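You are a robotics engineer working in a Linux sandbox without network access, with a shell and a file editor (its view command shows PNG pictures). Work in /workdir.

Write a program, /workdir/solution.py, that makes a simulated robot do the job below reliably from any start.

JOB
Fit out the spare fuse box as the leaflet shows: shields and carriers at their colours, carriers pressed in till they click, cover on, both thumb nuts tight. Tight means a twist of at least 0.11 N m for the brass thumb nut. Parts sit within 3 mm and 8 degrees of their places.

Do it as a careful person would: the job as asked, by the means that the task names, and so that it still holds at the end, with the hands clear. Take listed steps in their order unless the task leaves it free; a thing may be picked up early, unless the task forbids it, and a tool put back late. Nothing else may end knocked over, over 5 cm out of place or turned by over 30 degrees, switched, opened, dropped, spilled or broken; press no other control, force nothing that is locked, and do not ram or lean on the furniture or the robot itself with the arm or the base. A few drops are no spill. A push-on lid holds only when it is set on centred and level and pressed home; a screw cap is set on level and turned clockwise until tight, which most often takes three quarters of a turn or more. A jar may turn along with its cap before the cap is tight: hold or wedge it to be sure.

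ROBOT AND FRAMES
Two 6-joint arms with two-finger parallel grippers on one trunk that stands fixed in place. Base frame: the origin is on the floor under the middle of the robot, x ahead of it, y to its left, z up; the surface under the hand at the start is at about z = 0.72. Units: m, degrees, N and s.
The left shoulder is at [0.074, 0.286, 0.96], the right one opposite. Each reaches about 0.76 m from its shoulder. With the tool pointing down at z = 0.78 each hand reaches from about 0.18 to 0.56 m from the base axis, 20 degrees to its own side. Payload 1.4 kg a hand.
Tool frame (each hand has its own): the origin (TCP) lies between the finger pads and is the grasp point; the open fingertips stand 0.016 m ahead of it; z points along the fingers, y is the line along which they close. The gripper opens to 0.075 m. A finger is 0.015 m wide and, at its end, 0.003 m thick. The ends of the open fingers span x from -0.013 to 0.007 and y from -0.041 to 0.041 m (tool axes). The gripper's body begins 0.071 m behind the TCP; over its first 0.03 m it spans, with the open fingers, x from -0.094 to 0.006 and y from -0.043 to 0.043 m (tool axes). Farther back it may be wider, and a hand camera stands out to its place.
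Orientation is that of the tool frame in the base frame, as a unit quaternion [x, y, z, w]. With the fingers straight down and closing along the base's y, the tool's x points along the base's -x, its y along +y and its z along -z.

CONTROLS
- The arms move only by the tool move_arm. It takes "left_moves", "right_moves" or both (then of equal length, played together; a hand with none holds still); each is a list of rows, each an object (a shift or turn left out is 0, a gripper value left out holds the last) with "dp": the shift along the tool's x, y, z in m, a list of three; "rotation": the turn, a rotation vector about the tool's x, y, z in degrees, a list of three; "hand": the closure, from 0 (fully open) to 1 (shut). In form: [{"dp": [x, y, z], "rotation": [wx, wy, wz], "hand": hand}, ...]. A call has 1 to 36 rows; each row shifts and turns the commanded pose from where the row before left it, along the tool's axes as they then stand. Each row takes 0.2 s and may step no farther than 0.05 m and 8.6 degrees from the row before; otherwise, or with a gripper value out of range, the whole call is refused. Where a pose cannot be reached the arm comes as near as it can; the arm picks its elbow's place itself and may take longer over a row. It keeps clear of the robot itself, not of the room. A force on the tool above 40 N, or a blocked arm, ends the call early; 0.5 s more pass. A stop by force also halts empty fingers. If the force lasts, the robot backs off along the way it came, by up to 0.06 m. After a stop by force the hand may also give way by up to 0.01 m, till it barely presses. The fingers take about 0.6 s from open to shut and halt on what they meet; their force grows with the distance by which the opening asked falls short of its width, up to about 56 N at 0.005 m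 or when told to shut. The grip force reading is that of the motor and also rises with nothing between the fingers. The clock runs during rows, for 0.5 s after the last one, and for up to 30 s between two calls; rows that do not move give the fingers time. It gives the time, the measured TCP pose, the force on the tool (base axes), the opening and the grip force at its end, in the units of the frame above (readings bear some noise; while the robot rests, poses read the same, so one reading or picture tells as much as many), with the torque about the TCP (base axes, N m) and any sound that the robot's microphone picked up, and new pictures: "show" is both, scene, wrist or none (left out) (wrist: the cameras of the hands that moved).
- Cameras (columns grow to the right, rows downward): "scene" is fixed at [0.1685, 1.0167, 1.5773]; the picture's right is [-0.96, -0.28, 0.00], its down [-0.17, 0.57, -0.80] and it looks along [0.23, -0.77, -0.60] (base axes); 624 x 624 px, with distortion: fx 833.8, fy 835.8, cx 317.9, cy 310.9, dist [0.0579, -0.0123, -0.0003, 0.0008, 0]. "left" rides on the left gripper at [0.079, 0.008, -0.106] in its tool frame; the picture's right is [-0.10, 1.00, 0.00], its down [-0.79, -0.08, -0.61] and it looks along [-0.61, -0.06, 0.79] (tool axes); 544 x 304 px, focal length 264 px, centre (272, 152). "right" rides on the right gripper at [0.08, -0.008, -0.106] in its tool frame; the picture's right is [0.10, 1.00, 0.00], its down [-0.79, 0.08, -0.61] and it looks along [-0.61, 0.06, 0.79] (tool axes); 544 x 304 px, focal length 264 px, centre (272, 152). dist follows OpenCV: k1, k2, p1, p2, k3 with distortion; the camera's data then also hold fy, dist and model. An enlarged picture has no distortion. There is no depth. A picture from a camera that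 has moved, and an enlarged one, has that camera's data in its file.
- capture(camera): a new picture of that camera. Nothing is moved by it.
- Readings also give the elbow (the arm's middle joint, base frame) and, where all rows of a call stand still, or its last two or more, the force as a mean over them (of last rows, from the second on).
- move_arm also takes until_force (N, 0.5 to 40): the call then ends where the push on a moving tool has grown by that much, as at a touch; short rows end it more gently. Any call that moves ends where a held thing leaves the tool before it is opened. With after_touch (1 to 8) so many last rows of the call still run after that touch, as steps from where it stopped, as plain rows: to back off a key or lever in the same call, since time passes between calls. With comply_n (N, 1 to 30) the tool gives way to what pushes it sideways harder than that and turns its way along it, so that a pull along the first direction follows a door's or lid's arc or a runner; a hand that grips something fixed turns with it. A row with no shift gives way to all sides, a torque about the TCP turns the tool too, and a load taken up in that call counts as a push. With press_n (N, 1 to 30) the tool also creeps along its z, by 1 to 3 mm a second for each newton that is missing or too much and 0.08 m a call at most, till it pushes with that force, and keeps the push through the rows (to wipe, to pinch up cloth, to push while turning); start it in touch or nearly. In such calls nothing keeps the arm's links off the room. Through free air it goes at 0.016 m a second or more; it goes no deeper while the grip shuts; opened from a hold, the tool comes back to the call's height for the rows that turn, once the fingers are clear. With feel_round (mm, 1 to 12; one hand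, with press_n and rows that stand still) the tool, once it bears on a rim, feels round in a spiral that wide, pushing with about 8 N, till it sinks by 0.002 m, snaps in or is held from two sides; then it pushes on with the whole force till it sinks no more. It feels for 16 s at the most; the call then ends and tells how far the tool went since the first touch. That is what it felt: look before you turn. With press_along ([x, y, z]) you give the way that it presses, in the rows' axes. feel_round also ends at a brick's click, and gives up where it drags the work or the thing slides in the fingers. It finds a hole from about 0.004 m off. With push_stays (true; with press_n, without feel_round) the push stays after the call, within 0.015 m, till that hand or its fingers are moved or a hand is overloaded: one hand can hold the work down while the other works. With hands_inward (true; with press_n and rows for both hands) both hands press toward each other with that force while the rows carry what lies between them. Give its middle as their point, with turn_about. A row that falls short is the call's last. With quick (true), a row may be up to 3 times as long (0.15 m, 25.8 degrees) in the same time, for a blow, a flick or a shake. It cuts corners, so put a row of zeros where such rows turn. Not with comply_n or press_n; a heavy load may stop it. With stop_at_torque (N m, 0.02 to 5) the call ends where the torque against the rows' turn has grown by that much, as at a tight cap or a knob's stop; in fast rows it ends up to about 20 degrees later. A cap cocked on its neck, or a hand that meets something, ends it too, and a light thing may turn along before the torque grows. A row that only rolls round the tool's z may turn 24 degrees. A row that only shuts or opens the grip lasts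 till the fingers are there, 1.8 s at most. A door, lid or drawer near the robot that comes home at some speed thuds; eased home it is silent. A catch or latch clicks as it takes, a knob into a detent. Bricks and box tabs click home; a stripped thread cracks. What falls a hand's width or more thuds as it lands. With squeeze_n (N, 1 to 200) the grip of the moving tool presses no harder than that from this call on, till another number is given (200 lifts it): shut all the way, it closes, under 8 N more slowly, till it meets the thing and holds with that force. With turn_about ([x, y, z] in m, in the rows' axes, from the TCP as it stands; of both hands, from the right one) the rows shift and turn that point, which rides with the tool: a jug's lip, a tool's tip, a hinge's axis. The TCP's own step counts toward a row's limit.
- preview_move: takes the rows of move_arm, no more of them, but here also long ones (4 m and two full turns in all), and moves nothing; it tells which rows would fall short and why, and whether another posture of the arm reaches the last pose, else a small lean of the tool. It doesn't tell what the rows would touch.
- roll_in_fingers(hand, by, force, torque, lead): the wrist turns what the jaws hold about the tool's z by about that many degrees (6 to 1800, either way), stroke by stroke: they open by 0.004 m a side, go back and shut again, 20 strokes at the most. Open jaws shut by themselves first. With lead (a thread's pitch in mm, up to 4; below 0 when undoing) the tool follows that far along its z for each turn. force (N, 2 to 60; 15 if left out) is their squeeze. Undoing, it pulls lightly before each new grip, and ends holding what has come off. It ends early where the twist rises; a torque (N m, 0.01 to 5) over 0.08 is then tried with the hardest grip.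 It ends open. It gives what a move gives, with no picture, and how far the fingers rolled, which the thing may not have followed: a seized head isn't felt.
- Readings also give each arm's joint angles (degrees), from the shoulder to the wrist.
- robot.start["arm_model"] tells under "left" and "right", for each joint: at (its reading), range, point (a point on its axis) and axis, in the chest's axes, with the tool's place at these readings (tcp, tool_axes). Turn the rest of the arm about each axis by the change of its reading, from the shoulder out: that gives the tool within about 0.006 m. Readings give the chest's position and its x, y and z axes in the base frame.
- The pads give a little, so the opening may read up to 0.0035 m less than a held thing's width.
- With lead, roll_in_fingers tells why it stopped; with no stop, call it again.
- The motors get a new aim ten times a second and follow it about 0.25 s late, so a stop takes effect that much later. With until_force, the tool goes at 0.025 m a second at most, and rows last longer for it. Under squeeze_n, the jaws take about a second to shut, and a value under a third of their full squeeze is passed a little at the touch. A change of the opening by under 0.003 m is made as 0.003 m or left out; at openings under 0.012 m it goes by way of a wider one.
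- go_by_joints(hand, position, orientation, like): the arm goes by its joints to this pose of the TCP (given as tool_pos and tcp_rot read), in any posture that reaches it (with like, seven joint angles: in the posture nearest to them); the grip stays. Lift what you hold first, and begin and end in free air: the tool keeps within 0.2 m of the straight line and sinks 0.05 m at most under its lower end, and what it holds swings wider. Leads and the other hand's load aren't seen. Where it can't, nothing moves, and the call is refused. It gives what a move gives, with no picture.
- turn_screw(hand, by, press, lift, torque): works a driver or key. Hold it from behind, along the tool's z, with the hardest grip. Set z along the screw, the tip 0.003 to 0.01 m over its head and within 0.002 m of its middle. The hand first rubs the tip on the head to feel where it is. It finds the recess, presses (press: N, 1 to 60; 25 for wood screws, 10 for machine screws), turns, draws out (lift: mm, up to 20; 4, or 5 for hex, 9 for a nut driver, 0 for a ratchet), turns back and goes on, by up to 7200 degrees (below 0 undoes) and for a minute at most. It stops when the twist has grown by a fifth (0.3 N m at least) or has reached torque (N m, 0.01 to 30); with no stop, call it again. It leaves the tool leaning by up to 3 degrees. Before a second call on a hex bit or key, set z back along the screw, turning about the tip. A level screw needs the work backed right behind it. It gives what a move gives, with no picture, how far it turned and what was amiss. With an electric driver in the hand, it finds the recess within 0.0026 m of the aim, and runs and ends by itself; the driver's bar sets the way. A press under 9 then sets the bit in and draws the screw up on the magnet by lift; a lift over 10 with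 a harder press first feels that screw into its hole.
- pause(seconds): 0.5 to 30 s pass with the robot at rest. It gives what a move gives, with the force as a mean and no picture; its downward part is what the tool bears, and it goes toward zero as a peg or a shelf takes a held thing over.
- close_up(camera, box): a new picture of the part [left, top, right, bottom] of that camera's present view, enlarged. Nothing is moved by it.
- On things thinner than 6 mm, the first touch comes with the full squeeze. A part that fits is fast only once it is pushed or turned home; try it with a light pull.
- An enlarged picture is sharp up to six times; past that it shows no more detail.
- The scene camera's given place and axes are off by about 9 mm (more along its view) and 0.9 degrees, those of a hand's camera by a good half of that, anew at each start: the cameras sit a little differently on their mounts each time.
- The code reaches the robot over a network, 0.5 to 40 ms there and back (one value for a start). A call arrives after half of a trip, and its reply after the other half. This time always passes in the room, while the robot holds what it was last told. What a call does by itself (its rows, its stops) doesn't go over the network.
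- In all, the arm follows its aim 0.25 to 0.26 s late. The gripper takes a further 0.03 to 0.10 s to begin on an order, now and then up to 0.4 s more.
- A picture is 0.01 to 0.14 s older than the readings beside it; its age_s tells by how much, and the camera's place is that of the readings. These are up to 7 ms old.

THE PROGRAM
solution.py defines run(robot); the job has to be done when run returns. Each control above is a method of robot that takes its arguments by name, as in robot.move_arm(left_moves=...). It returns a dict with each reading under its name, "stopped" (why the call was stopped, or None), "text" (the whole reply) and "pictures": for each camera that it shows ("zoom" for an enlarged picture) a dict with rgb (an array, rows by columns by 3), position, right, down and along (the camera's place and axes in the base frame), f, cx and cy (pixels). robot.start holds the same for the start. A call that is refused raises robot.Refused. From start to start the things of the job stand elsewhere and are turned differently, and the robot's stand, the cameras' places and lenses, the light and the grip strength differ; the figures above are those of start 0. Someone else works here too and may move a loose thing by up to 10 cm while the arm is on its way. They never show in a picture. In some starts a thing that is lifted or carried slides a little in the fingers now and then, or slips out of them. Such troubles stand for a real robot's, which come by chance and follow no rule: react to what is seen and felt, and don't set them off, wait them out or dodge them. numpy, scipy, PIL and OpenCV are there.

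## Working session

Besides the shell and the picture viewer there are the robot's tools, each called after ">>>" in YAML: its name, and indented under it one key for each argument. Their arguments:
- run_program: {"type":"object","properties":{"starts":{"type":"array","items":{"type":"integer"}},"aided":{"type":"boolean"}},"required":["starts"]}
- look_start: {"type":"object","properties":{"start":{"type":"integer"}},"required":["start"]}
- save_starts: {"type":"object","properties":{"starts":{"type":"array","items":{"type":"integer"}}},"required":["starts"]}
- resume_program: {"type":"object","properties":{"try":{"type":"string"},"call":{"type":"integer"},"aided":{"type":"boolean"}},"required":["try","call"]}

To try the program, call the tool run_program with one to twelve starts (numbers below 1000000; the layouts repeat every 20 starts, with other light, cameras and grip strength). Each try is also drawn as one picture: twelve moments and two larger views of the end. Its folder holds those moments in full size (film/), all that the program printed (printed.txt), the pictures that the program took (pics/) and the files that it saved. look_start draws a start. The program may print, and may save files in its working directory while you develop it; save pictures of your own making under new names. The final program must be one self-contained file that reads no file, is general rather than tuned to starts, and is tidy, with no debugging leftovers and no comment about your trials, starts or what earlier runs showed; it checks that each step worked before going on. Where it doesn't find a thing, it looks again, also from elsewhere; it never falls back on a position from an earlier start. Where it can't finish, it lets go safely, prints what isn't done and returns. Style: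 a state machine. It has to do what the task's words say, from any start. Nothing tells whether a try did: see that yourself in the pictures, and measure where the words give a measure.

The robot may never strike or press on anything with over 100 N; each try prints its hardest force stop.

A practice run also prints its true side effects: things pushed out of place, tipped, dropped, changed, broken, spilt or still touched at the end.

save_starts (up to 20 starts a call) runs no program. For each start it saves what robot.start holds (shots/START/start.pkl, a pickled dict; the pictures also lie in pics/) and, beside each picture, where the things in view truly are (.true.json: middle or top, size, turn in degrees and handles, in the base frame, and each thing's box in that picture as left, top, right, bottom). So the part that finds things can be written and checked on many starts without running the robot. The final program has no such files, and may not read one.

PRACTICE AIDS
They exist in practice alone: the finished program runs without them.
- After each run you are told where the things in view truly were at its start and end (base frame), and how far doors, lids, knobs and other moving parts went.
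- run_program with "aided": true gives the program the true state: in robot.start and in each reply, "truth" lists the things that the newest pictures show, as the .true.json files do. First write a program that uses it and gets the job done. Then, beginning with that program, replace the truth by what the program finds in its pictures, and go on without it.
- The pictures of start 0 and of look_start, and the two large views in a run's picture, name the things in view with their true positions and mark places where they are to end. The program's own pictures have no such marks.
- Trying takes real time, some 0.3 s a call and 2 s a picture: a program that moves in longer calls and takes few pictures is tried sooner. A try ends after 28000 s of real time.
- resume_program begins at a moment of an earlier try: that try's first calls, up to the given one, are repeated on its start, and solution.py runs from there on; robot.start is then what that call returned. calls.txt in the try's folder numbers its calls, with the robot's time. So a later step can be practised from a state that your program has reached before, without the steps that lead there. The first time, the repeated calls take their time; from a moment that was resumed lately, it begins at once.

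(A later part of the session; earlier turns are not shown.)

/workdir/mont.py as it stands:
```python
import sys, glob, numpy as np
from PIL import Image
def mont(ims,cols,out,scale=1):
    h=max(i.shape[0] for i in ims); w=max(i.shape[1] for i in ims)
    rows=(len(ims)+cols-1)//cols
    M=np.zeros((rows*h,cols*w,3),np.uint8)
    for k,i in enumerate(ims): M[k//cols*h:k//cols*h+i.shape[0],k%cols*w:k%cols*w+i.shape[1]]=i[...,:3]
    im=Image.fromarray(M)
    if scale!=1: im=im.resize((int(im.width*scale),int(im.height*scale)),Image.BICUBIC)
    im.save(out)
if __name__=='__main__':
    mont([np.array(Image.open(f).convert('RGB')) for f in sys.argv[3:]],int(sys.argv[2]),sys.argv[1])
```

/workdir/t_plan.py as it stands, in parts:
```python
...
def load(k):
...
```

>>> run_program:
  starts: [101,102,103,105,106,107,108,109,110,111,112,113]

```text
start 101: the program ran to its end; ended at 820 s after 544 calls; force stops 0; side effects: none; picture: runs/039_start101/film.png
truly, at the start (base frame, m): six-way fuse base middle [0.477, 0.122, 0.755], turned -90.0 degrees; green fuse shield middle [0.499, 0.416, 0.73], turned -99.0 degrees; red fuse shield middle [0.396, 0.5, 0.73], turned -90.0 degrees; yellow fuse shield middle [0.482, 0.36, 0.73], turned -90.0 degrees; blue fuse shield middle [0.396, 0.36, 0.73], turned -90.0 degrees; white fuse shield middle [0.482, 0.5, 0.73], turned -90.0 degrees; white fuse shield middle [0.396, 0.43, 0.73], turned -90.0 degrees; fuse cover middle [0.576, 0.43, 0.75], turned -90.0 degrees; green fuse carrier middle [0.396, -0.255, 0.745], turned -90.0 degrees; red fuse carrier middle [0.482, -0.115, 0.745], turned -90.0 degrees; yellow fuse carrier middle [0.396, -0.115, 0.745], turned -90.0 degrees; blue fuse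 carrier middle [0.482, -0.185, 0.745], turned -90.0 degrees; white fuse carrier middle [0.396, -0.185, 0.745], turned -90.0 degrees; white fuse carrier middle [0.482, -0.255, 0.745], turned -90.0 degrees; brass thumb nut middle [0.571, -0.169, 0.73], turned -26.0 degrees; brass thumb nut middle [0.568, -0.225, 0.73], turned -90.0 degrees
truly, at the end (base frame, m): six-way fuse base middle [0.478, 0.122, 0.755], turned -90.0 degrees; green fuse shield middle [0.479, 0.228, 0.746], turned -90.0 degrees; red fuse shield middle [0.479, 0.196, 0.746], turned -90.0 degrees; yellow fuse shield middle [0.479, 0.164, 0.746], turned 90.0 degrees; blue fuse shield middle [0.478, 0.132, 0.746], turned -90.0 degrees; white fuse shield middle [0.478, 0.1, 0.746], turned -90.0 degrees; white fuse shield middle [0.478, 0.067, 0.746], turned -90.0 degrees; fuse cover middle [0.576, 0.43, 0.75], turned -90.0 degrees; green fuse carrier middle [0.479, 0.228, 0.754], turned -90.0 degrees; red fuse carrier middle [0.478, 0.196, 0.754], turned -90.0 degrees; yellow fuse carrier middle [0.478, 0.164, 0.754], turned -90.0 degrees; blue fuse carrier middle [0.478, 0.132, 0.754], turned -91.0 degrees; white fuse carrier middle [0.478, 0.099, 0.754], turned -91.0 degrees; white fuse carrier middle [0.482, -0.255, 0.745], turned -90.0 degrees; brass thumb nut middle [0.571, -0.169, 0.73], turned -26.0 degrees; brass thumb nut middle [0.568, -0.225, 0.73], turned -90.0 degrees
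pick: stopped in row 9 (left hand): the held thing left the tool; the commanded pose is now the measured one
the blue carrier has slipped out of the fingers
choose: no arm can bring a part for the white carrier in way 1
choose: no arm can bring a part for the white carrier in way 1
choose: no arm can bring a part for the white carrier in way 1
choose: no arm can bring a part for the white carrier in way 1
choose: no arm can bring a part for the white carrier in way 1
choose: no arm can bring a part for the white carrier in way 1
choose: no arm can bring a part for the white carrier in way 1
choose: no arm can bring a part for the white carrier in way 1
choose: no arm can bring a part for the white carrier in way 1
choose: no arm can bring a part for the white carrier in way 1
choose: no arm can bring a part for the white carrier in way 1
choose: no arm can bring a part for the white carrier in way 1
not done: the white carrier in way 1
not done: the cream cover
not done: the brass nut
not done: the brass nut

start 102: the program ran to its end; ended at 1168 s after 756 calls; force stops 0; side effects: none; picture: runs/039_start102/film.png
truly, at the start (base frame, m): six-way fuse base middle [0.456, 0.014, 0.755], turned -85.0 degrees; green fuse shield middle [0.481, 0.337, 0.73], turned 57.0 degrees; red fuse shield middle [0.385, 0.405, 0.73], turned -94.0 degrees; yellow fuse shield middle [0.462, 0.26, 0.73], turned -94.0 degrees; blue fuse shield middle [0.376, 0.266, 0.73], turned -94.0 degrees; white fuse shield middle [0.471, 0.4, 0.73], turned -94.0 degrees; white fuse shield middle [0.381, 0.335, 0.73], turned -94.0 degrees; fuse cover middle [0.56, 0.324, 0.75], turned -94.0 degrees; green fuse carrier middle [0.396, -0.355, 0.745], turned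 -90.0 degrees; red fuse carrier middle [0.482, -0.215, 0.745], turned -90.0 degrees; yellow fuse carrier middle [0.396, -0.215, 0.745], turned -90.0 degrees; blue fuse carrier middle [0.482, -0.285, 0.745], turned -90.0 degrees; white fuse carrier middle [0.396, -0.285, 0.745], turned -90.0 degrees; white fuse carrier middle [0.482, -0.355, 0.745], turned -90.0 degrees; brass thumb nut middle [0.55, -0.248, 0.73], turned 46.0 degrees; brass thumb nut middle [0.568, -0.302, 0.73], turned -123.0 degrees
truly, at the end (base frame, m): six-way fuse base middle [0.456, 0.014, 0.755], turned -85.0 degrees; fuse cover middle [0.454, 0.039, 0.766], turned -85.0 degrees; brass thumb nut middle [0.463, -0.066, 0.787], turned 32.0 degrees; brass thumb nut middle [0.445, 0.145, 0.787], turned -67.0 degrees; fuse carrier tray middle [0.488, -0.285, 0.731], turned -90.0 degrees; fuse shield tray middle [0.472, 0.329, 0.728], turned -94.0 degrees

start 103: the program ran to its end; ended at 2269 s after 902 calls; force stops 0; side effects: none; picture: runs/039_start103/film.png
truly, at the start (base frame, m): six-way fuse base middle [0.448, 0.018, 0.755], turned -79.0 degrees; green fuse shield middle [0.459, 0.331, 0.73], turned -93.0 degrees; red fuse shield middle [0.378, 0.406, 0.73], turned -93.0 degrees; yellow fuse shield middle [0.455, 0.261, 0.73], turned -93.0 degrees; blue fuse shield middle [0.369, 0.266, 0.73], turned -93.0 degrees; white fuse shield middle [0.463, 0.401, 0.73], turned -93.0 degrees; white fuse shield middle [0.373, 0.336, 0.73], turned -93.0 degrees; fuse cover middle [0.553, 0.325, 0.75], turned -93.0 degrees; green fuse carrier middle [0.396, -0.355, 0.745], turned -90.0 degrees; red fuse carrier middle [0.482, -0.215, 0.745], turned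 -90.0 degrees; yellow fuse carrier middle [0.396, -0.215, 0.745], turned -90.0 degrees; blue fuse carrier middle [0.482, -0.285, 0.745], turned -90.0 degrees; white fuse carrier middle [0.396, -0.285, 0.745], turned -90.0 degrees; white fuse carrier middle [0.482, -0.355, 0.745], turned -90.0 degrees; brass thumb nut middle [0.574, -0.216, 0.73], turned 23.0 degrees; brass thumb nut middle [0.568, -0.325, 0.73], turned -90.0 degrees
truly, at the end (base frame, m): six-way fuse base middle [0.449, 0.018, 0.755], turned -79.0 degrees; green fuse shield middle [0.429, 0.122, 0.746], turned -79.0 degrees; red fuse shield middle [0.435, 0.089, 0.746], turned -79.0 degrees; yellow fuse shield middle [0.441, 0.058, 0.746], turned 101.0 degrees; blue fuse shield middle [0.447, 0.027, 0.746], turned -79.0 degrees; white fuse shield middle [0.453, -0.005, 0.746], turned -79.0 degrees; white fuse shield middle [0.459, -0.036, 0.746], turned -79.0 degrees; fuse cover middle [0.556, 0.327, 0.75], turned -94.0 degrees; green fuse carrier middle [0.429, 0.122, 0.754], turned -79.0 degrees; red fuse carrier middle [0.435, 0.089, 0.754], turned -79.0 degrees; yellow fuse carrier middle [0.441, 0.058, 0.754], turned -79.0 degrees; blue fuse carrier middle [0.447, 0.026, 0.754], turned -79.0 degrees; white fuse carrier middle [0.46, -0.037, 0.754], turned -79.0 degrees; white fuse carrier middle [0.454, -0.006, 0.754], turned -79.0 degrees; brass thumb nut middle [0.574, -0.216, 0.73], turned 23.0 degrees; brass thumb nut middle [0.568, -0.325, 0.73], turned -90.0 degrees
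fit: the cover does not find the first stud
fit: the cover does not find the first stud
fit: the cover does not find the first stud
fit: the cover does not find the first stud
fit: the cover does not find the first stud
fit: the cover does not find the first stud
fit: the cover does not find the first stud
fit: the cover does not find the first stud
fit: the cover does not find the first stud
fit: the cover does not find the first stud
fit: the cover does not find the first stud
fit: the cover does not find the first stud
not done: the cream cover
not done: the brass nut
not done: the brass nut

start 105: the program ran to its end; ended at 1416 s after 873 calls; force stops 0; side effects: none; picture: runs/039_start105/film.png
truly, at the start (base frame, m): six-way fuse base middle [0.447, 0.013, 0.755], turned -74.0 degrees; green fuse shield middle [0.509, 0.365, 0.73], turned 97.0 degrees; red fuse shield middle [0.408, 0.416, 0.73], turned -94.0 degrees; yellow fuse shield middle [0.483, 0.27, 0.73], turned -94.0 degrees; blue fuse shield middle [0.398, 0.276, 0.73], turned -94.0 degrees; white fuse shield middle [0.494, 0.41, 0.73], turned -94.0 degrees; white fuse shield middle [0.403, 0.346, 0.73], turned -94.0 degrees; fuse cover middle [0.582, 0.333, 0.75], turned -94.0 degrees; green fuse carrier middle [0.396, -0.355, 0.745], turned -90.0 degrees; red fuse carrier middle [0.482, -0.215, 0.745], turned -90.0 degrees; yellow fuse carrier middle [0.396, -0.215, 0.745], turned -90.0 degrees; blue fuse carrier middle [0.482, -0.285, 0.745], turned -90.0 degrees; white fuse carrier middle [0.396, -0.285, 0.745], turned -90.0 degrees; white fuse carrier middle [0.482, -0.355, 0.745], turned -90.0 degrees; brass thumb nut middle [0.568, -0.245, 0.73], turned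 -90.0 degrees; brass thumb nut middle [0.568, -0.325, 0.73], turned -90.0 degrees
truly, at the end (base frame, m): six-way fuse base middle [0.449, 0.014, 0.755], turned -74.0 degrees; fuse cover middle [0.442, 0.038, 0.766], turned -74.0 degrees; brass thumb nut middle [0.471, -0.064, 0.787], turned -116.0 degrees; brass thumb nut middle [0.413, 0.14, 0.787], turned -75.0 degrees; fuse shield tray middle [0.495, 0.339, 0.728], turned -94.0 degrees; fuse carrier tray middle [0.488, -0.285, 0.731], turned -90.0 degrees
fit: the red shield does not go into its pocket
fit: the cover does not find the first stud
fit: the cover does not find the first stud

start 106: the program ran to its end; ended at 576 s after 388 calls; force stops 0; side effects: none; picture: runs/039_start106/film.png
truly, at the start (base frame, m): six-way fuse base middle [0.467, 0.015, 0.755], turned -84.0 degrees; green fuse shield middle [0.478, 0.332, 0.73], turned -93.0 degrees; red fuse shield middle [0.396, 0.406, 0.73], turned -93.0 degrees; yellow fuse shield middle [0.474, 0.262, 0.73], turned -93.0 degrees; blue fuse shield middle [0.388, 0.267, 0.73], turned -93.0 degrees; white fuse shield middle [0.482, 0.402, 0.73], turned -93.0 degrees; white fuse shield middle [0.392, 0.337, 0.73], turned -93.0 degrees; fuse cover middle [0.572, 0.327, 0.75], turned -93.0 degrees; green fuse carrier middle [0.404, -0.362, 0.745], turned -87.0 degrees; red fuse carrier middle [0.483, -0.217, 0.745], turned -87.0 degrees; yellow fuse carrier middle [0.397, -0.222, 0.745], turned -87.0 degrees; blue fuse carrier middle [0.532, -0.303, 0.734], turned 4.0 degrees; white fuse carrier middle [0.4, -0.292, 0.745], turned -87.0 degrees; white fuse carrier middle [0.49, -0.357, 0.745], turned -87.0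 degrees; brass thumb nut middle [0.561, -0.208, 0.73], turned -37.0 degrees; brass thumb nut middle [0.574, -0.323, 0.73], turned -87.0 degrees
truly, at the end (base frame, m): six-way fuse base middle [0.468, 0.015, 0.755], turned -84.0 degrees; green fuse shield middle [0.457, 0.119, 0.746], turned -84.0 degrees; red fuse shield middle [0.461, 0.087, 0.746], turned -84.0 degrees; yellow fuse shield middle [0.464, 0.056, 0.746], turned 96.0 degrees; blue fuse shield middle [0.467, 0.023, 0.746], turned -84.0 degrees; white fuse shield middle [0.47, -0.008, 0.746], turned -84.0 degrees; white fuse shield middle [0.473, -0.04, 0.746], turned -84.0 degrees; fuse cover middle [0.572, 0.327, 0.75], turned -93.0 degrees; green fuse carrier middle [0.457, 0.118, 0.754], turned -84.0 degrees; red fuse carrier middle [0.46, 0.086, 0.754], turned -84.0 degrees; yellow fuse carrier middle [0.464, 0.055, 0.754], turned -84.0 degrees; blue fuse carrier middle [0.532, -0.303, 0.734], turned -1.0 degrees; white fuse carrier middle [0.401, -0.292, 0.745], turned -87.0 degrees; white fuse carrier middle [0.49, -0.357, 0.745], turned -87.0 degrees; brass thumb nut middle [0.561, -0.208, 0.73], turned -37.0 degrees; brass thumb nut middle [0.575, -0.323, 0.73], turned -87.0 degrees
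choose: no arm can bring a part for the blue carrier in way 3
choose: no arm can bring a part for the blue carrier in way 3
choose: no arm can bring a part for the blue carrier in way 3
choose: no arm can bring a part for the blue carrier in way 3
choose: no arm can bring a part for the blue carrier in way 3
choose: no arm can bring a part for the blue carrier in way 3
choose: no arm can bring a part for the blue carrier in way 3
choose: no arm can bring a part for the blue carrier in way 3
choose: no arm can bring a part for the blue carrier in way 3
choose: no arm can bring a part for the blue carrier in way 3
not done: the blue carrier in way 3
not done: the white carrier in way 2
not done: the white carrier in way 1
not done: the cream cover
not done: the brass nut
not done: the brass nut

start 107: the program ran to its end; ended at 1525 s after 993 calls; force stops 0; side effects: none; picture: runs/039_start107/film.png
truly, at the start (base frame, m): six-way fuse base middle [0.499, 0.064, 0.755], turned -101.0 degrees; green fuse shield middle [0.549, 0.373, 0.73], turned 12.0 degrees; red fuse shield middle [0.431, 0.441, 0.73], turned -84.0 degrees; yellow fuse shield middle [0.532, 0.312, 0.73], turned -84.0 degrees; blue fuse shield middle [0.447, 0.302, 0.73], turned -84.0 degrees; white fuse shield middle [0.517, 0.451, 0.73], turned -84.0 degrees; white fuse shield middle [0.439, 0.372, 0.73], turned -84.0 degrees; fuse cover middle [0.618, 0.391, 0.75], turned -84.0 degrees; green fuse carrier middle [0.446, -0.305, 0.745], turned -90.0 degrees; red fuse carrier middle [0.532, -0.165, 0.745], turned -90.0 degrees; yellow fuse carrier middle [0.446, -0.165, 0.745], turned -90.0 degrees; blue fuse carrier middle [0.532, -0.235, 0.745], turned -90.0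 degrees; white fuse carrier middle [0.446, -0.235, 0.745], turned -90.0 degrees; white fuse carrier middle [0.532, -0.305, 0.745], turned -90.0 degrees; brass thumb nut middle [0.618, -0.195, 0.73], turned -90.0 degrees; brass thumb nut middle [0.618, -0.275, 0.73], turned -90.0 degrees
truly, at the end (base frame, m): six-way fuse base middle [0.501, 0.065, 0.755], turned -102.0 degrees; fuse cover middle [0.506, 0.089, 0.766], turned -101.0 degrees; brass thumb nut middle [0.484, -0.014, 0.787], turned -160.0 degrees; fuse shield tray middle [0.531, 0.382, 0.728], turned -84.0 degrees; fuse carrier tray middle [0.538, -0.235, 0.731], turned -90.0 degrees

start 108: the program ran to its end; ended at 1498 s after 930 calls; force stops 0; side effects: none; picture: runs/039_start108/film.png
truly, at the start (base frame, m): six-way fuse base middle [0.489, 0.129, 0.755], turned -93.0 degrees; green fuse shield middle [0.491, 0.416, 0.73], turned 158.0 degrees; red fuse shield middle [0.396, 0.5, 0.73], turned -90.0 degrees; yellow fuse shield middle [0.482, 0.36, 0.73], turned -90.0 degrees; blue fuse shield middle [0.396, 0.36, 0.73], turned -90.0 degrees; white fuse shield middle [0.482, 0.5, 0.73], turned -90.0 degrees; white fuse shield middle [0.396, 0.43, 0.73], turned -90.0 degrees; fuse cover middle [0.576, 0.43, 0.75], turned -90.0 degrees; green fuse carrier middle [0.395, -0.268, 0.745], turned -84.0 degrees; red fuse carrier middle [0.466, -0.12, 0.745], turned -84.0 degrees; yellow fuse carrier middle [0.381, -0.129, 0.745], turned -84.0 degrees; blue fuse carrier middle [0.473, -0.19, 0.745], turned -84.0 degrees; white fuse carrier middle [0.388, -0.199, 0.745], turned -84.0 degrees; white fuse carrier middle [0.48, -0.26, 0.745], turned -84.0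 degrees; brass thumb nut middle [0.555, -0.141, 0.73], turned -84.0 degrees; brass thumb nut middle [0.563, -0.221, 0.73], turned -84.0 degrees
truly, at the end (base frame, m): six-way fuse base middle [0.489, 0.129, 0.755], turned -93.0 degrees; fuse cover middle [0.49, 0.154, 0.766], turned -93.0 degrees; brass thumb nut middle [0.485, 0.048, 0.787], turned -30.0 degrees; brass thumb nut middle [0.495, 0.26, 0.787], turned -83.0 degrees; fuse shield tray middle [0.488, 0.43, 0.728], turned -90.0 degrees; fuse carrier tray middle [0.479, -0.189, 0.731], turned -84.0 degrees

start 109: the program ran to its end; ended at 1262 s after 817 calls; force stops 1, the hardest at 40 N; side effects: none; picture: runs/039_start109/film.png
truly, at the start (base frame, m): six-way fuse base middle [0.446, 0.061, 0.755], turned -78.0 degrees; green fuse shield middle [0.481, 0.387, 0.73], turned -91.0 degrees; red fuse shield middle [0.396, 0.459, 0.73], turned -91.0 degrees; yellow fuse shield middle [0.479, 0.317, 0.73], turned -91.0 degrees; blue fuse shield middle [0.393, 0.319, 0.73], turned -91.0 degrees; white fuse shield middle [0.482, 0.457, 0.73], turned -91.0 degrees; white fuse shield middle [0.395, 0.389, 0.73], turned -91.0 degrees; fuse cover middle [0.575, 0.385, 0.75], turned -91.0 degrees; green fuse carrier middle [0.396, -0.305, 0.745], turned -90.0 degrees; red fuse carrier middle [0.482, -0.165, 0.745], turned -90.0 degrees; yellow fuse carrier middle [0.396, -0.165, 0.745], turned -90.0 degrees; blue fuse carrier middle [0.482, -0.235, 0.745], turned -90.0 degrees; white fuse carrier middle [0.396, -0.235, 0.745], turned -90.0 degrees; white fuse carrier middle [0.482, -0.305, 0.745], turned -90.0 degrees; brass thumb nut middle [0.568, -0.195, 0.73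], turned -90.0 degrees; brass thumb nut middle [0.568, -0.275, 0.73], turned -90.0 degrees
truly, at the end (base frame, m): six-way fuse base middle [0.447, 0.062, 0.755], turned -78.0 degrees; fuse cover middle [0.443, 0.087, 0.766], turned -78.0 degrees; brass thumb nut middle [0.464, -0.017, 0.787], turned -127.0 degrees; brass thumb nut middle [0.42, 0.191, 0.787], turned -77.0 degrees; fuse shield tray middle [0.487, 0.387, 0.728], turned -91.0 degrees; fuse carrier tray middle [0.488, -0.235, 0.731], turned -90.0 degrees
fit: stopped in row 6 (right hand): the force on the tool passed its limit at 40 N (the readings are from after the stop); the commanded pose is now the measured one

start 110: the program ran to its end; ended at 1418 s after 890 calls; force stops 0; side effects: none; picture: runs/039_start110/film.png
truly, at the start (base frame, m): six-way fuse base middle [0.49, -0.031, 0.755], turned -87.0 degrees; green fuse shield middle [0.451, 0.281, 0.73], turned -176.0 degrees; red fuse shield middle [0.387, 0.352, 0.73], turned -88.0 degrees; yellow fuse shield middle [0.478, 0.215, 0.73], turned -88.0 degrees; blue fuse shield middle [0.392, 0.212, 0.73], turned -88.0 degrees; white fuse shield middle [0.473, 0.355, 0.73], turned -88.0 degrees; white fuse shield middle [0.389, 0.282, 0.73], turned -88.0 degrees; fuse cover middle [0.569, 0.289, 0.75], turned -88.0 degrees; green fuse carrier middle [0.396, -0.405, 0.745], turned -90.0 degrees; red fuse carrier middle [0.482, -0.265, 0.745], turned -90.0 degrees; yellow fuse carrier middle [0.396, -0.265, 0.745], turned -90.0 degrees; blue fuse carrier middle [0.533, -0.313, 0.734], turned -171.0 degrees; white fuse carrier middle [0.396, -0.335, 0.745], turned -90.0 degrees; white fuse carrier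 middle [0.482, -0.405, 0.745], turned -90.0 degrees; brass thumb nut middle [0.573, -0.266, 0.73], turned 0.0 degrees; brass thumb nut middle [0.568, -0.375, 0.73], turned -90.0 degrees
truly, at the end (base frame, m): six-way fuse base middle [0.492, -0.03, 0.755], turned -88.0 degrees; fuse cover middle [0.491, -0.005, 0.766], turned -88.0 degrees; brass thumb nut middle [0.486, 0.101, 0.787], turned 20.0 degrees; brass thumb nut middle [0.495, -0.111, 0.787], turned -67.0 degrees; fuse carrier tray middle [0.489, -0.335, 0.731], turned -90.0 degrees; fuse shield tray middle [0.481, 0.285, 0.728], turned -88.0 degrees

start 111: the program ran to its end; ended at 1630 s after 1049 calls; force stops 0; side effects: none; picture: runs/039_start111/film.png
truly, at the start (base frame, m): six-way fuse base middle [0.505, 0.074, 0.755], turned -98.0 degrees; green fuse shield middle [0.505, 0.4, 0.73], turned 154.0 degrees; red fuse shield middle [0.448, 0.456, 0.73], turned -91.0 degrees; yellow fuse shield middle [0.531, 0.314, 0.73], turned -91.0 degrees; blue fuse shield middle [0.445, 0.316, 0.73], turned -91.0 degrees; white fuse shield middle [0.534, 0.454, 0.73], turned -91.0 degrees; white fuse shield middle [0.446, 0.386, 0.73], turned -91.0 degrees; fuse cover middle [0.626, 0.382, 0.75], turned -91.0 degrees; green fuse carrier middle [0.452, -0.313, 0.745], turned -86.0 degrees; red fuse carrier middle [0.529, -0.168, 0.745], turned -86.0 degrees; yellow fuse carrier middle [0.443, -0.173, 0.745], turned -86.0 degrees; blue fuse carrier middle [0.534, -0.238, 0.745], turned -86.0 degrees; white fuse carrier middle [0.448, -0.243, 0.745], turned -86.0 degrees; white fuse carrier middle [0.538, -0.308, 0.745], turned -86.0 degrees; brass thumb nut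 middle [0.578, -0.164, 0.73], turned 6.0 degrees; brass thumb nut middle [0.622, -0.272, 0.73], turned -86.0 degrees
truly, at the end (base frame, m): six-way fuse base middle [0.512, 0.078, 0.755], turned -100.0 degrees; fuse cover middle [0.516, 0.104, 0.766], turned -100.0 degrees; brass thumb nut middle [0.535, 0.207, 0.787], turned -60.0 degrees; brass thumb nut middle [0.751, 0.141, 0.726], turned -71.0 degrees; fuse shield tray middle [0.538, 0.384, 0.728], turned -91.0 degrees; fuse carrier tray middle [0.541, -0.237, 0.731], turned -86.0 degrees
fit: the left hand does not reach there
recover: stopped in row 8 (left hand): the held thing left the tool; the commanded pose is now the measured one
the brass nut has slipped out of the fingers
fit: the nut does not go onto its stud
tighten: the nut is not on its stud
choose: no arm can bring a part for the brass nut
choose: no arm can bring a part for the brass nut
choose: no arm can bring a part for the brass nut
choose: no arm can bring a part for the brass nut
choose: no arm can bring a part for the brass nut
choose: no arm can bring a part for the brass nut
choose: no arm can bring a part for the brass nut
choose: no arm can bring a part for the brass nut
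choose: no arm can bring a part for the brass nut
choose: no arm can bring a part for the brass nut
choose: no arm can bring a part for the brass nut
choose: no arm can bring a part for the brass nut
not done: the brass nut

start 112: the program ran to its end; ended at 1759 s after 1177 calls; force stops 0; side effects: none; picture: runs/039_start112/film.png
truly, at the start (base frame, m): six-way fuse base middle [0.479, 0.119, 0.755], turned -88.0 degrees; green fuse shield middle [0.465, 0.425, 0.73], turned -89.0 degrees; red fuse shield middle [0.378, 0.493, 0.73], turned -89.0 degrees; yellow fuse shield middle [0.467, 0.355, 0.73], turned -89.0 degrees; blue fuse shield middle [0.381, 0.353, 0.73], turned -89.0 degrees; white fuse shield middle [0.464, 0.495, 0.73], turned -89.0 degrees; white fuse shield middle [0.379, 0.423, 0.73], turned -89.0 degrees; fuse cover middle [0.559, 0.426, 0.75], turned -89.0 degrees; green fuse carrier middle [0.4, -0.25, 0.745], turned -88.0 degrees; red fuse carrier middle [0.482, -0.107, 0.745], turned -88.0 degrees; yellow fuse carrier middle [0.396, -0.11, 0.745], turned -88.0 degrees; blue fuse carrier middle [0.513, -0.186, 0.745], turned -83.0 degrees; white fuse carrier middle [0.398, -0.18, 0.745], turned -88.0 degrees; white fuse carrier middle [0.486, -0.247, 0.745], turned -88.0 degrees; brass thumb nut middle [0.569, -0.134, 0.73], turned -88.0 degrees; brass thumb nut middle [0.571, -0.214, 0.73], turned -88.0 degrees
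truly, at the end (base frame, m): six-way fuse base middle [0.48, 0.146, 0.755], turned -88.0 degrees; fuse cover middle [0.48, 0.171, 0.766], turned -88.0 degrees; brass thumb nut middle [0.476, 0.276, 0.787], turned -74.0 degrees; brass thumb nut middle [0.483, 0.065, 0.792], turned 131.0 degrees; fuse shield tray middle [0.471, 0.426, 0.728], turned -89.0 degrees; fuse carrier tray middle [0.491, -0.177, 0.731], turned -88.0 degrees
fit: the red carrier does not go into its shield
fit: the nut does not go onto its stud
fit: the nut does not go onto its stud
fit: the left hand does not reach there
fit: stopped in row 14 (left hand): the held thing left the tool; the commanded pose is now the measured one
the brass nut has slipped out of the fingers
pick: the fingers do not get down to the brass nut
pick: the fingers do not get down to the brass nut
fit: the left hand does not reach there
fit: the base is not clearly seen
fit: the base is not clearly seen
fit: the left hand does not reach there
fit: the left hand does not reach there
recover: stopped in row 6 (left hand): the held thing left the tool; the commanded pose is now the measured one
the brass nut has slipped out of the fingers
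not done: the brass nut

start 113: the program ran to its end; ended at 1618 s after 997 calls; force stops 0; side effects: none; picture: runs/039_start113/film.png
truly, at the start (base frame, m): six-way fuse base middle [0.482, 0.12, 0.755], turned -88.0 degrees; green fuse shield middle [0.501, 0.41, 0.73], turned -62.0 degrees; red fuse shield middle [0.406, 0.49, 0.73], turned -89.0 degrees; yellow fuse shield middle [0.495, 0.351, 0.73], turned -89.0 degrees; blue fuse shield middle [0.409, 0.35, 0.73], turned -89.0 degrees; white fuse shield middle [0.492, 0.491, 0.73], turned -89.0 degrees; white fuse shield middle [0.408, 0.42, 0.73], turned -89.0 degrees; fuse cover middle [0.588, 0.423, 0.75], turned -89.0 degrees; green fuse carrier middle [0.396, -0.255, 0.745], turned -90.0 degrees; red fuse carrier middle [0.482, -0.115, 0.745], turned -90.0 degrees; yellow fuse carrier middle [0.396, -0.115, 0.745], turned -90.0 degrees; blue fuse carrier middle [0.528, -0.184, 0.734], turned 179.0 degrees; white fuse carrier middle [0.396, -0.185, 0.745], turned -90.0 degrees; white fuse carrier middle [0.482, -0.255, 0.745], turned -90.0 degrees; brass thumb nut middle [0.545, -0.122, 0.73], turned -81.0 degrees; brass thumb nut middle [0.568, -0.225, 0.73], turned -90.0 degrees
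truly, at the end (base frame, m): six-way fuse base middle [0.483, 0.12, 0.755], turned -88.0 degrees; fuse cover middle [0.483, 0.145, 0.766], turned -88.0 degrees; brass thumb nut middle [0.485, 0.039, 0.787], turned -74.0 degrees; fuse shield tray middle [0.5, 0.421, 0.728], turned -89.0 degrees; fuse carrier tray middle [0.488, -0.185, 0.731], turned -90.0 degrees
fit: the cover does not find the first stud
pick: the fingers do not get down to the brass nut
```

```bash
cd /workdir; for s in 107 113; do tail -32 runs/039_start$s/log.txt | grep -v 'base 0' | cut -c1-140; done; for d in runs/039*; do echo $d; grep -h -e '^  nut' -e '== brass' -e '!!.*nut' $d/log.txt | cut -c1-120 | head -24; done
```

```text
   see brass nut 0.79 [ 0.7  -0.44 -0.81 -0.02  0.15  0.02]
   off [-2.23 -0.75  1.84] nut at [-1.17 -1.75  1.2 ]
   off [0.33 1.64 0.07] nut at [-1.17 -1.75  1.2 ]
  stroke 15 20 -90 [ 0.05  0.08  0.03 -0.01  0.04]
   see brass nut 0.79 [-1.35  0.07 -0.69  0.03 -0.28  0.01]
   off [-2.71 -1.05  1.76] nut at [-2.03 -0.7   0.53]
   off [-0.91 -0.73  0.07] nut at [-2.03 -0.7   0.53]
  stroke 16 20 -90 [0.09 0.04 0.04 0.11 0.06]
   see brass nut 0.79 [-0.37 -0.67 -0.76 -0.28  0.12  0.04]
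   off [-3.86 -2.29  1.74] nut at [-2.8  -0.88 -0.21]
   off [1.01 3.03 0.64] nut at [-2.8  -0.88 -0.21]
   off [-0.77 -0.79  1.44] nut at [-2.8  -0.88 -0.21]
  stroke 17 20 -90 [0.09 0.08 0.04 0.07 0.07]
   see brass nut 0.79 [ 1.28  0.58  0.27 -0.04  0.17  0.02]
   off [-0.71 -0.25  0.98] nut at [-1.51 -1.46  0.03]
  stroke 18 20 -90 [0.08 0.08 0.05 0.05 0.04]
   see brass nut 0.79 [-0.75  0.06  0.24  0.14  0.04 -0.  ]
   off [-2.24 -2.77  1.26] nut at [-1.96 -0.85  0.28]
   off [-1.57 -0.17  0.88] nut at [-1.96 -0.85  0.28]
  stroke 19 20 -90 [0.25 0.36]
# check 1519.8
   see brass nut 0.75 [-1.6   0.38  1.6  -0.19 -1.57 -0.07]
# choose 1519.8
@ call 992
# finish 1519.8
# report 1525.3
  stroke 5 70 -130 [0.01]
   see brass nut 0.77 [-0.37 -0.26 -0.49 -0.08  0.32 -0.09]
   off [ 3.6 -2.1 -1.4] nut at [-1.64 -0.5   2.75]
   off [-0.69  0.95  1.74] nut at [-1.64 -0.5   2.75]
  stroke 6 70 -130 [0.06 0.04 0.04 0.03 0.05 0.06 0.06 0.06 0.04]
   see brass nut 0.76 [ 0.58  0.29 -0.81  0.06 -0.21 -0.23]
   off [ 2.49 -1.02 -1.05] nut at [-1.04 -0.78  1.95]
  stroke 7 70 -130 [0.07 0.07 0.05 0.09 0.07 0.06 0.05 0.  ]
   see brass nut 0.75 [-0.35  0.11 -0.76  0.19 -0.2  -0.24]
   off [ 3.28 -0.43 -0.95] nut at [-1.17 -0.46  1.18]
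   off [-0.09  0.84  0.62] nut at [-1.17 -0.46  1.18]
  stroke 8 70 -130 [0.02 0.07 0.05 0.07 0.05 0.02 0.06 0.06 0.07]
   see brass nut 0.76 [-0.09  0.13 -0.59  0.01 -0.2  -0.24]
   off [ 2.57  0.13 -1.41] nut at [-1.12 -0.32  0.59]
   off [-0.94  0.06  0.78] nut at [-1.12 -0.32  0.59]
  stroke 9 70 -130 [0.03 0.04 0.08 0.03 0.09 0.07 0.08 0.01 0.04]
   see brass nut 0.75 [ 0.06  0.17 -0.62  0.18 -0.04 -0.29]
   off [ 3.85 -0.68 -2.36] nut at [-0.93 -0.27 -0.02]
   off [1.25 0.29 0.12] nut at [-0.93 -0.27 -0.02]
  stroke 10 70 -130 [0.06 0.04 0.07 0.02 0.3  0.42]
# check 1613.0
   see brass nut 0.79 [-0.56  0.48  1.38 -0.19 -0.82  0.18]
# choose 1613.0
@ call 996
# finish 1613.0
# report 1618.2
runs/039_start101
runs/039_start102
== brass nut -> brass nut right 3.8 0 35 0
== brass nut -> brass nut left 0.6 0 10 0
  nut [0. 0.] [0.33 4.49] [2.5  6.24 7.42] [1.33 6.32 9.  ]
  nut [-0.5  -0.92] [0. 0.] [1.07 0.22 3.83] [-0.1   0.3   5.41]
== brass nut -> brass nut right 2.0 0 10 0
  nut [0. 0.] [-0.12  4.5 ] [0.84 4.2  8.97] [0.81 4.2  9.  ]
  nut [-0.46  0.15] [0. 0.] [1.32 0.45 4.92] [1.29 0.45 4.95]
runs/039_start103
runs/039_start105
== brass nut -> brass nut right 3.1 0 28 0
== brass nut -> brass nut left 0.7 330 10 0
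  nut [0. 0.] [2.65 3.64] [3.55 3.62 7.45] [2.49 4.39 9.  ]
  nut [ 0.08 -0.38] [0. 0.] [ 4.24 -0.22  7.06] [3.18 0.55 8.61]
  nut [-1.51 -0.65] [-0.  0.] [ 3.48 -2.27  6.85] [ 2.42 -1.5   8.4 ]
  nut [-2.72  0.09] [-0. -0.] [-1.89 -0.35  7.39] [-2.95  0.42  8.94]
  nut [-1.25 -0.11] [0. 0.] [ 1.57 -0.61  3.99] [0.52 0.16 5.54]
== brass nut -> brass nut right 1.7 0 10 0
  nut [0. 0.] [2.12 3.97] [5.44 2.25 7.82] [4.64 2.67 9.  ]
  nut [-1.26  0.65] [0. 0.] [ 0.6  -0.9   4.99] [-0.19 -0.47  6.17]
runs/039_start106
runs/039_start107
== brass nut -> brass nut right 5.5 0 28 0
== brass nut -> brass nut left 4.3 0 20 0
  nut [0. 0.] [0.26 4.49] [1.44 0.16 4.21] [-3.7   0.45  9.  ]
  nut [1.98 2.02] [0. 0.] [7.45 0.92 7.07] [5.38 1.05 9.  ]
  nut [-0.71  1.5 ] [-0.  0.] [1.85 0.23 4.82] [-0.22  0.35  6.76]
== brass nut -> brass nut right 13.2 60 35 0
== brass nut -> brass nut left 4.7 330 20 0
  nut [0. 0.] [2.48 3.76] [2.18 1.7  9.27] [2.42 1.54 9.  ]
  nut [0.03 1.11] [0. 0.] [-0.24  2.02  8.77] [0.   1.87 8.5 ]
  nut [0.03 0.18] [-0.  0.] [-0.93  0.15  6.26] [-0.69 -0.    5.99]
runs/039_start108
== brass nut -> brass nut right 3.6 0 35 0
== brass nut -> brass nut left 0.6 0 10 0
  nut [0. 0.] [0.61 4.46] [-0.75  2.6   8.36] [-1.23  2.66  9.  ]
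  nut [0.92 0.9 ] [0. 0.] [0.53 2.45 8.88] [0.44 2.46 9.  ]
  nut [ 0.7  -0.33] [-0.  0.] [2.19 2.51 8.85] [2.1  2.52 8.97]
  nut [-0.34 -1.59] [-0. -0.] [1.22 0.36 4.02] [1.12 0.37 4.14]
== brass nut -> brass nut right 4.6 0 35 0
== brass nut -> brass nut left 2.1 0 10 0
  nut [0. 0.] [0.64 4.45] [-2.1   1.44  8.55] [-2.42  1.48  9.  ]
  nut [1.53 1.49] [0. 0.] [0.4  0.87 5.56] [0.08 0.92 6.01]
runs/039_start109
== brass nut -> brass nut right 2.6 0 20 0
== brass nut -> brass nut left 0.7 0 10 0
  nut [0. 0.] [0.42 4.48] [0.97 3.64 8.74] [0.79 3.66 9.  ]
  nut [-0.18  0.41] [0. 0.] [-1.05 -0.85  6.44] [-1.23 -0.83  6.7 ]
== brass nut -> brass nut right 2.0 0 10 0
  nut [0. 0.] [-0.14  4.5 ] [1.62 3.12 7.94] [0.86 3.1  9.  ]
  nut [-0.5  0.7] [0. 0.] [0.16 0.23 6.06] [-0.6   0.21  7.11]
runs/039_start110
== brass nut -> brass nut right 4.6 0 35 0
== brass nut -> brass nut left 3.0 0 10 0
  nut [0. 0.] [0.28 4.49] [1.66 5.07 8.37] [1.19 5.1  9.  ]
  nut [-0.45 -0.31] [0. 0.] [3.92 1.69 7.62] [3.45 1.72 8.25]
  nut [-2.18 -1.16] [-0.  0.] [ 0.37 -1.64  8.01] [-0.1  -1.61  8.64]
  nut [-2.13 -0.36] [-0. -0.] [-1.77  0.61  7.62] [-2.24  0.64  8.25]
  nut [-1.   -0.68] [0. 0.] [ 2.77 -2.34  8.2 ] [ 2.3  -2.31  8.83]
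  nut [-2.15  0.48] [-0.  0.] [-1.8  -0.05  7.75] [-2.27 -0.02  8.38]
  nut [-1.02  0.49] [ 0. -0.] [-1.31  1.1   7.92] [-1.78  1.13  8.55]
  nut [-0.12 -0.08] [0. 0.] [0.85 0.21 5.42] [0.38 0.24 6.05]
== brass nut -> brass nut right 3.9 240 0 0
  nut [0. 0.] [4.5  0.19] [5.36 1.85 7.6 ] [5.33 2.58 9.  ]
  nut [-0.42 -1.2 ] [0. 0.] [0.9  0.08 4.25] [0.87 0.82 5.65]
runs/039_start111
== brass nut -> brass nut right 5.2 0 28 0
== brass nut -> brass nut left 3.8 0 20 0
  nut [0. 0.] [0.51 4.47] [ 0.86 -0.85  4.8 ] [-2.69 -0.45  9.  ]
  nut [1.6  2.46] [0. 0.] [ 0.86 -0.84  4.62] [-2.69 -0.43  8.82]
  nut [2.95 2.67] [-0.  0.] [ 0.56 -0.9   4.78] [-2.98 -0.5   8.98]
  nut [3.   2.92] [-0. -0.] [ 0.27 -0.97  4.98] [-3.11 -0.58  9.  ]
  nut [3. 3.] [0. 0.] [-0.19 -1.03  4.79] [-3.58 -0.64  8.8 ]
  nut [3. 3.] [-0.  0.] [-0.44 -1.12  5.29] [-3.58 -0.76  9.  ]
  nut [3. 3.] [ 0. -0.] [-0.15 -1.15  5.76] [-2.88 -0.84  9.  ]
== brass nut -> brass nut left 0.6 0 10 0
  nut [0. 0.] [0.51 4.47] [ 0.09 -0.19  4.5 ] [-3.13  0.18  9.  ]
  nut [1.82 2.14] [0. 0.] [ 0.02 -0.18  4.64] [-3.1   0.18  9.  ]
  nut [3.   2.06] [-0.  0.] [-0.05 -0.16  4.7 ] [-3.14  0.19  9.  ]
  nut [3.   1.96] [-0. -0.] [ 0.05 -0.22  4.51] [-3.03  0.13  8.81]
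  nut [3.   1.89] [0. 0.] [ 0.03 -0.2   4.53] [-3.05  0.16  8.83]
  nut [3.   1.81] [-0.  0.] [ 0.1  -0.21  4.38] [-2.98  0.14  8.69]
  nut [3.   1.74] [ 0. -0.] [ 0.01 -0.22  4.49] [-3.07  0.13  8.79]
  nut [3.   1.68] [0. 0.] [ 0.13 -0.21  4.31] [-2.96  0.14  8.61]
  nut [3.   1.61] [-0. -0.] [ 0.1  -0.22  4.35] [-2.98  0.14  8.65]
  nut [3.   1.54] [ 0. -0.] [-0.05 -0.2   4.55] [-3.13  0.15  8.85]
  nut [3.   1.46] [-0.  0.] [ 0.01 -0.18  4.5 ] [-3.08  0.17  8.8 ]
  nut [3.   1.38] [-0. -0.] [-0.04 -0.17  4.58] [-3.12  0.18  8.88]
  nut [3.   1.29] [ 0. -0.] [ 0.08 -0.19  4.42] [-3.    0.16  8.72]
  nut [3.  1.2] [-0.  0.] [ 0.12 -0.18  4.41] [-2.96  0.17  8.72]
runs/039_start112
== brass nut -> brass nut right 4.5 0 28 0
== brass nut -> brass nut left 1.2 0 10 0
  nut [0. 0.] [0.61 4.46] [0.94 1.1  8.89] [0.85 1.11 9.  ]
  nut [-0.12  1.67] [0. 0.] [-0.59  2.05  9.17] [-0.46  2.03  9.  ]
  nut [0.11 0.66] [-0.  0.] [ 0.49 -0.05  6.  ] [ 0.63 -0.07  5.83]
== brass nut -> brass nut right 8.9 0 28 0
== brass nut -> brass nut left 3.0 0 20 0
  nut [0. 0.] [0.49 4.47] [-1.8   0.28  7.19] [-3.87  0.51  9.  ]
  nut [2.18 1.98] [0. 0.] [-2.03  0.35  7.35] [-3.92  0.56  9.  ]
  nut [3.  1.7] [-0.  0.] [-1.94  0.26  7.25] [-3.82  0.47  8.91]
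  nut [3.   1.47] [-0. -0.] [-2.18  0.39  7.42] [-3.98  0.59  9.  ]
  nut [3.   1.18] [0. 0.] [-2.28  0.53  7.47] [-4.03  0.72  9.  ]
  nut [3.   0.82] [-0.  0.] [-2.46  0.59  7.62] [-4.04  0.76  9.  ]
  nut [3.   0.43] [ 0. -0.] [-2.38  0.56  7.58] [-3.96  0.73  8.96]
  nut [3.   0.07] [0. 0.] [-2.38  0.54  7.58] [-3.96  0.71  8.96]
  nut [ 3.   -0.29] [-0. -0.] [-2.43  0.56  7.61] [-4.01  0.73  9.  ]
  nut [ 3.   -0.65] [ 0. -0.] [-2.47  0.54  7.63] [-4.03  0.71  9.  ]
  nut [ 3.   -1.01] [-0.  0.] [-2.39  0.57  7.6 ] [-3.96  0.74  8.97]
  nut [ 3.   -1.38] [-0. -0.] [-2.12  0.39  7.45] [-3.69  0.56  8.82]
  nut [ 3.   -1.66] [ 0. -0.] [-1.86  0.27  7.21] [-3.42  0.44  8.58]
  nut [ 3.   -1.88] [-0.  0.] [-1.96  0.25  7.27] [-3.52  0.42  8.64]
!! the nut does not go onto its stud
== brass nut --> brass nut 2.7945195512321646
  nut [0. 0.] [0.37 4.49] [-1.72  0.23  7.13] [-3.95  0.41  9.  ]
runs/039_start113
== brass nut -> brass nut right 2.7 0 28 0
== brass nut -> brass nut left 0.7 0 10 0
!! the fingers do not get down to the brass nut
== brass nut -> brass nut left 1.5 330 10 0
  nut [0. 0.] [0.32 4.49] [0.76 3.3  7.72] [-0.09  3.36  9.  ]
  nut [0.2  0.57] [0. 0.] [2.18 4.31 7.65] [1.33 4.37 8.93]
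  nut [-0.46 -1.62] [-0.  0.] [ 0.08 -0.15  4.83] [-0.77 -0.08  6.11]
== brass nut -> brass nut right 4.4 0 28 0
== brass nut -> brass nut left 1.8 0 10 0
  nut [0. 0.] [0.26 4.49] [-1.9   3.09  7.7 ] [-2.8   3.14  9.  ]
  nut [1.53 0.68] [0. 0.] [ 0.53 -0.29  4.77] [-0.37 -0.24  6.07]
```

```bash
cd /workdir && grep -A62 -m1 '== cream' runs/039_start103/log.txt | cut -c1-140;  for s in 102 105 107 108 109 110 111 112 113; do echo $s $(grep -m1 '== cream' runs/039_start$s/log.txt) $(grep -c holes runs/039_start$s/log.txt); done
```

```text
== cream cover -> cream cover left 0.9 180 10 0
# pick 648.4
   base 0.80 1 571 [ 1.92  2.26 -0.55  0.28 -0.02  0.32]
   see cream cover 0.82 [-2.16 -1.27  1.38 -0.34  0.09  0.5 ]
   off [ 0.32  4.23 54.04]
   see cream cover 0.84 [ 0.27  1.1  -1.05 -0.01  0.14 -0.19]
   off [ 2.88  3.71 20.35]
   see cream cover 0.83 [ 0.33  1.02 -0.24  0.42 -0.01 -0.16]
   off [-0.76  0.73 14.86]
   see cream cover 0.82 [-0.08 -1.17  0.49  0.18  0.08 -0.04]
   off [ 0.95 -0.83  0.2 ]
   gap 0.0495 0.048 44.9
   held 0.82 [-0.2   0.25 -0.04  0.08  0.14 -0.08] 0
# fit 674.5
   held 0.83 [-0.05  0.02  0.06 -0.03  0.12 -0.03] 0
  holes [ 0.  0. 40.] [ 0.  0. 40.] [ 1.74 -0.22 41.58] [ 1.48 -0.22 40.84]
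  holes [ 0.  0. 24.] [ 0.  0. 30.] [ 3.64 -0.69 26.15] [ 3.64 -0.74 30.88]
  holes [ 0.  0. 15.] [ 0.  0. 24.] [ 2.83  1.64 13.91] [ 1.72  1.45 22.94]
   held 0.82 [-0.04  0.02 -0.03 -0.    0.05 -0.02] 0
  holes [0. 0. 3.] [ 0.  0. 15.] [ 5.38 -1.5  12.38] [ 3.9  -1.64 19.82]
  holes [ 5.97 -3.66  3.  ] [ 5.97 -3.66 15.  ] [ 5.65 -4.69 12.46] [ 7.47 -4.92 22.34]
  holes [-5.97  3.66  3.  ] [-5.97  3.66 15.  ] [ 5.14 -3.93 13.81] [ 2.3  -3.99 17.91]
  holes [ 5.18 -4.94  3.  ] [ 5.18 -4.94 15.  ] [ 5.98 -5.49 12.3 ] [ 7.31 -5.72 22.11]
  holes [-7.54  1.1   3.  ] [-7.54  1.1  15.  ] [ 3.67 -5.47 14.28] [ 0.76 -5.52 17.77]
  holes [ 3.61 -7.5   3.  ] [ 3.61 -7.5  15.  ] [ 5.4  -5.72 12.19] [ 5.09 -6.03 23.71]
  holes [-7.54  1.1   3.  ] [-7.54  1.1  15.  ] [ 4.98 -5.08 14.24] [ 0.94 -5.17 18.64]
  holes [ 5.18 -4.94  3.  ] [ 5.18 -4.94 15.  ] [ 7.21 -4.42 12.09] [ 6.62 -4.76 24.04]
  holes [-5.97  3.66  3.  ] [-5.97  3.66 15.  ] [ 4.5  -4.76 14.1 ] [ 2.69 -4.81 18.58]
  holes [ 6.75 -2.38  3.  ] [ 6.75 -2.38 15.  ] [ 7.81 -3.48 11.95] [ 7.73 -3.72 22.07]
  holes [-4.4   6.22  3.  ] [-4.4   6.22 15.  ] [ 5.54 -3.89 14.2 ] [ 3.32 -3.93 17.84]
  holes [8.32 0.17 3.  ] [ 8.32  0.17 15.  ] [ 8.41 -2.76 11.62] [ 9.03 -3.01 21.77]
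  holes [-2.83  8.77  3.  ] [-2.83  8.77 15.  ] [ 6.57 -1.61 14.02] [ 5.75 -1.64 17.81]
  holes [8.32 0.17 3.  ] [ 8.32  0.17 15.  ] [ 8.3  -1.8  11.76] [ 9.   -2.07 22.29]
  holes [-4.4   6.22  3.  ] [-4.4   6.22 15.  ] [ 5.22 -2.75 13.9 ] [ 3.42 -2.79 17.53]
  holes [ 6.75 -2.38  3.  ] [ 6.75 -2.38 15.  ] [ 7.46 -2.77 11.93] [ 7.96 -3.   21.87]
  holes [-5.97  3.66  3.  ] [-5.97  3.66 15.  ] [ 4.82 -3.75 13.94] [ 1.79 -3.81 17.73]
  holes [ 5.18 -4.94  3.  ] [ 5.18 -4.94 15.  ] [ 7.16 -4.43 12.04] [ 7.26 -4.69 22.41]
  holes [-7.54  1.1   3.  ] [-7.54  1.1  15.  ] [ 3.25 -5.36 13.91] [-0.1  -5.43 18.64]
  holes [ 3.61 -7.5   3.  ] [ 3.61 -7.5  15.  ] [ 6.22 -5.35 11.9 ] [ 5.01 -5.68 23.59]
  holes [-9.1  -1.45  3.  ] [-9.1  -1.45 15.  ] [ 4.45 -6.04 13.97] [-0.01 -6.17 20.03]
  holes [  2.04 -10.05   3.  ] [  2.04 -10.05  15.  ] [ 4.59 -6.19 11.96] [ 3.41 -6.55 24.22]
!! the cover does not find the first stud
# recover 797.9
# replan 800.9
== cream cover --> cream cover 0.05749463123222075
# fit 800.9
   held 0.82 [-0.15 -0.26  0.05 -0.09  0.09  0.02] 0
  holes [ 0.  0. 40.] [ 0.  0. 40.] [ 1.23  0.05 39.8 ] [ 0.81  0.04 40.41]
  holes [ 0.  0. 24.] [ 0.  0. 30.] [ 3.86 -0.8  25.84] [ 2.89 -0.85 30.42]
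  holes [ 0.  0. 15.] [ 0.  0. 24.] [ 0.97  1.29 12.52] [ 0.26  1.07 22.26]
   held 0.82 [ 0.02 -0.02 -0.    0.   -0.02  0.02] 0
  holes [0. 0. 3.] [ 0.  0. 15.] [ 3.25 -2.11 12.07] [ 2.45 -2.26 20.11]
  holes [ 5.97 -3.66  3.  ] [ 5.97 -3.66 15.  ] [ 6.29 -4.07 11.94] [ 7.35 -4.32 22.21]
  holes [-5.97  3.66  3.  ] [-5.97  3.66 15.  ] [ 3.72 -3.83 13.94] [ 0.94 -3.89 18.26]
  holes [ 5.18 -4.94  3.  ] [ 5.18 -4.94 15.  ] [ 6.86 -4.97 12.15] [ 6.84 -5.21 22.33]
  holes [-7.54  1.1   3.  ] [-7.54  1.1  15.  ] [ 4.72 -5.79 14.02] [ 1.64 -5.85 18.15]
  holes [ 3.61 -7.5   3.  ] [ 3.61 -7.5  15.  ] [ 6.09 -6.13 12.29] [ 5.15 -6.42 23.46]
  holes [-7.54  1.1   3.  ] [-7.54  1.1  15.  ] [ 3.2  -5.8  14.37] [-0.29 -5.88 19.04]
  holes [ 5.18 -4.94  3.  ] [ 5.18 -4.94 15.  ] [ 5.76 -4.24 12.11] [ 5.67 -4.54 23.46]
  holes [-5.97  3.66  3.  ] [-5.97  3.66 15.  ] [ 3.5  -5.59 14.03] [ 1.06 -5.65 18.56]
  holes [ 6.75 -2.38  3.  ] [ 6.75 -2.38 15.  ] [ 6.95 -3.75 12.18] [ 6.98 -3.98 21.92]
  holes [-4.4   6.22  3.  ] [-4.4   6.22 15.  ] [ 4.38 -3.7  13.85] [ 2.65 -3.73 17.49]
  holes [8.32 0.17 3.  ] [ 8.32  0.17 15.  ] [ 8.43 -3.3  11.81] [ 8.6  -3.49 21.  ]
102 == cream cover -> cream cover left 1.3 180 20 0 6
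105 == cream cover -> cream cover left 1.3 180 20 0 57
107 == cream cover -> cream cover left 1.9 0 35 0 6
108 == cream cover -> cream cover left 1.6 0 20 0 6
109 == cream cover -> cream cover left 1.3 0 20 0 6
110 == cream cover -> cream cover left 1.6 0 28 0 8
111 == cream cover -> cream cover left 1.7 0 28 0 6
112 == cream cover -> cream cover left 1.2 0 20 0 6
113 == cream cover -> cream cover left 1.4 0 20 0 47
```

```bash
cd /workdir && python3 - <<'EOF'
import pickle,numpy as np,cv2
from mont import mont
ims=[]
for r in (103,105,113,110):
  L=pickle.load(open(f'/workdir/runs/039_start{r}/log.pkl','rb'))
  idx=[i for i,e in enumerate(L) if not e['zoom'] and .047<e['gap']<.051 and i>150]
  print(r,idx[:8]); ims+=[L[i]['pic']['rgb'] for i in idx[1:3]]
mont(ims,2,'v/a.png')
EOF
```

```text
103 [220, 221, 222, 223, 224, 225, 226, 232]
105 [221, 227, 228, 229, 230, 231, 232, 233]
113 [181, 256, 258, 263, 264, 265, 266, 267]
110 [167, 172, 226, 228, 232, 233, 234]
```

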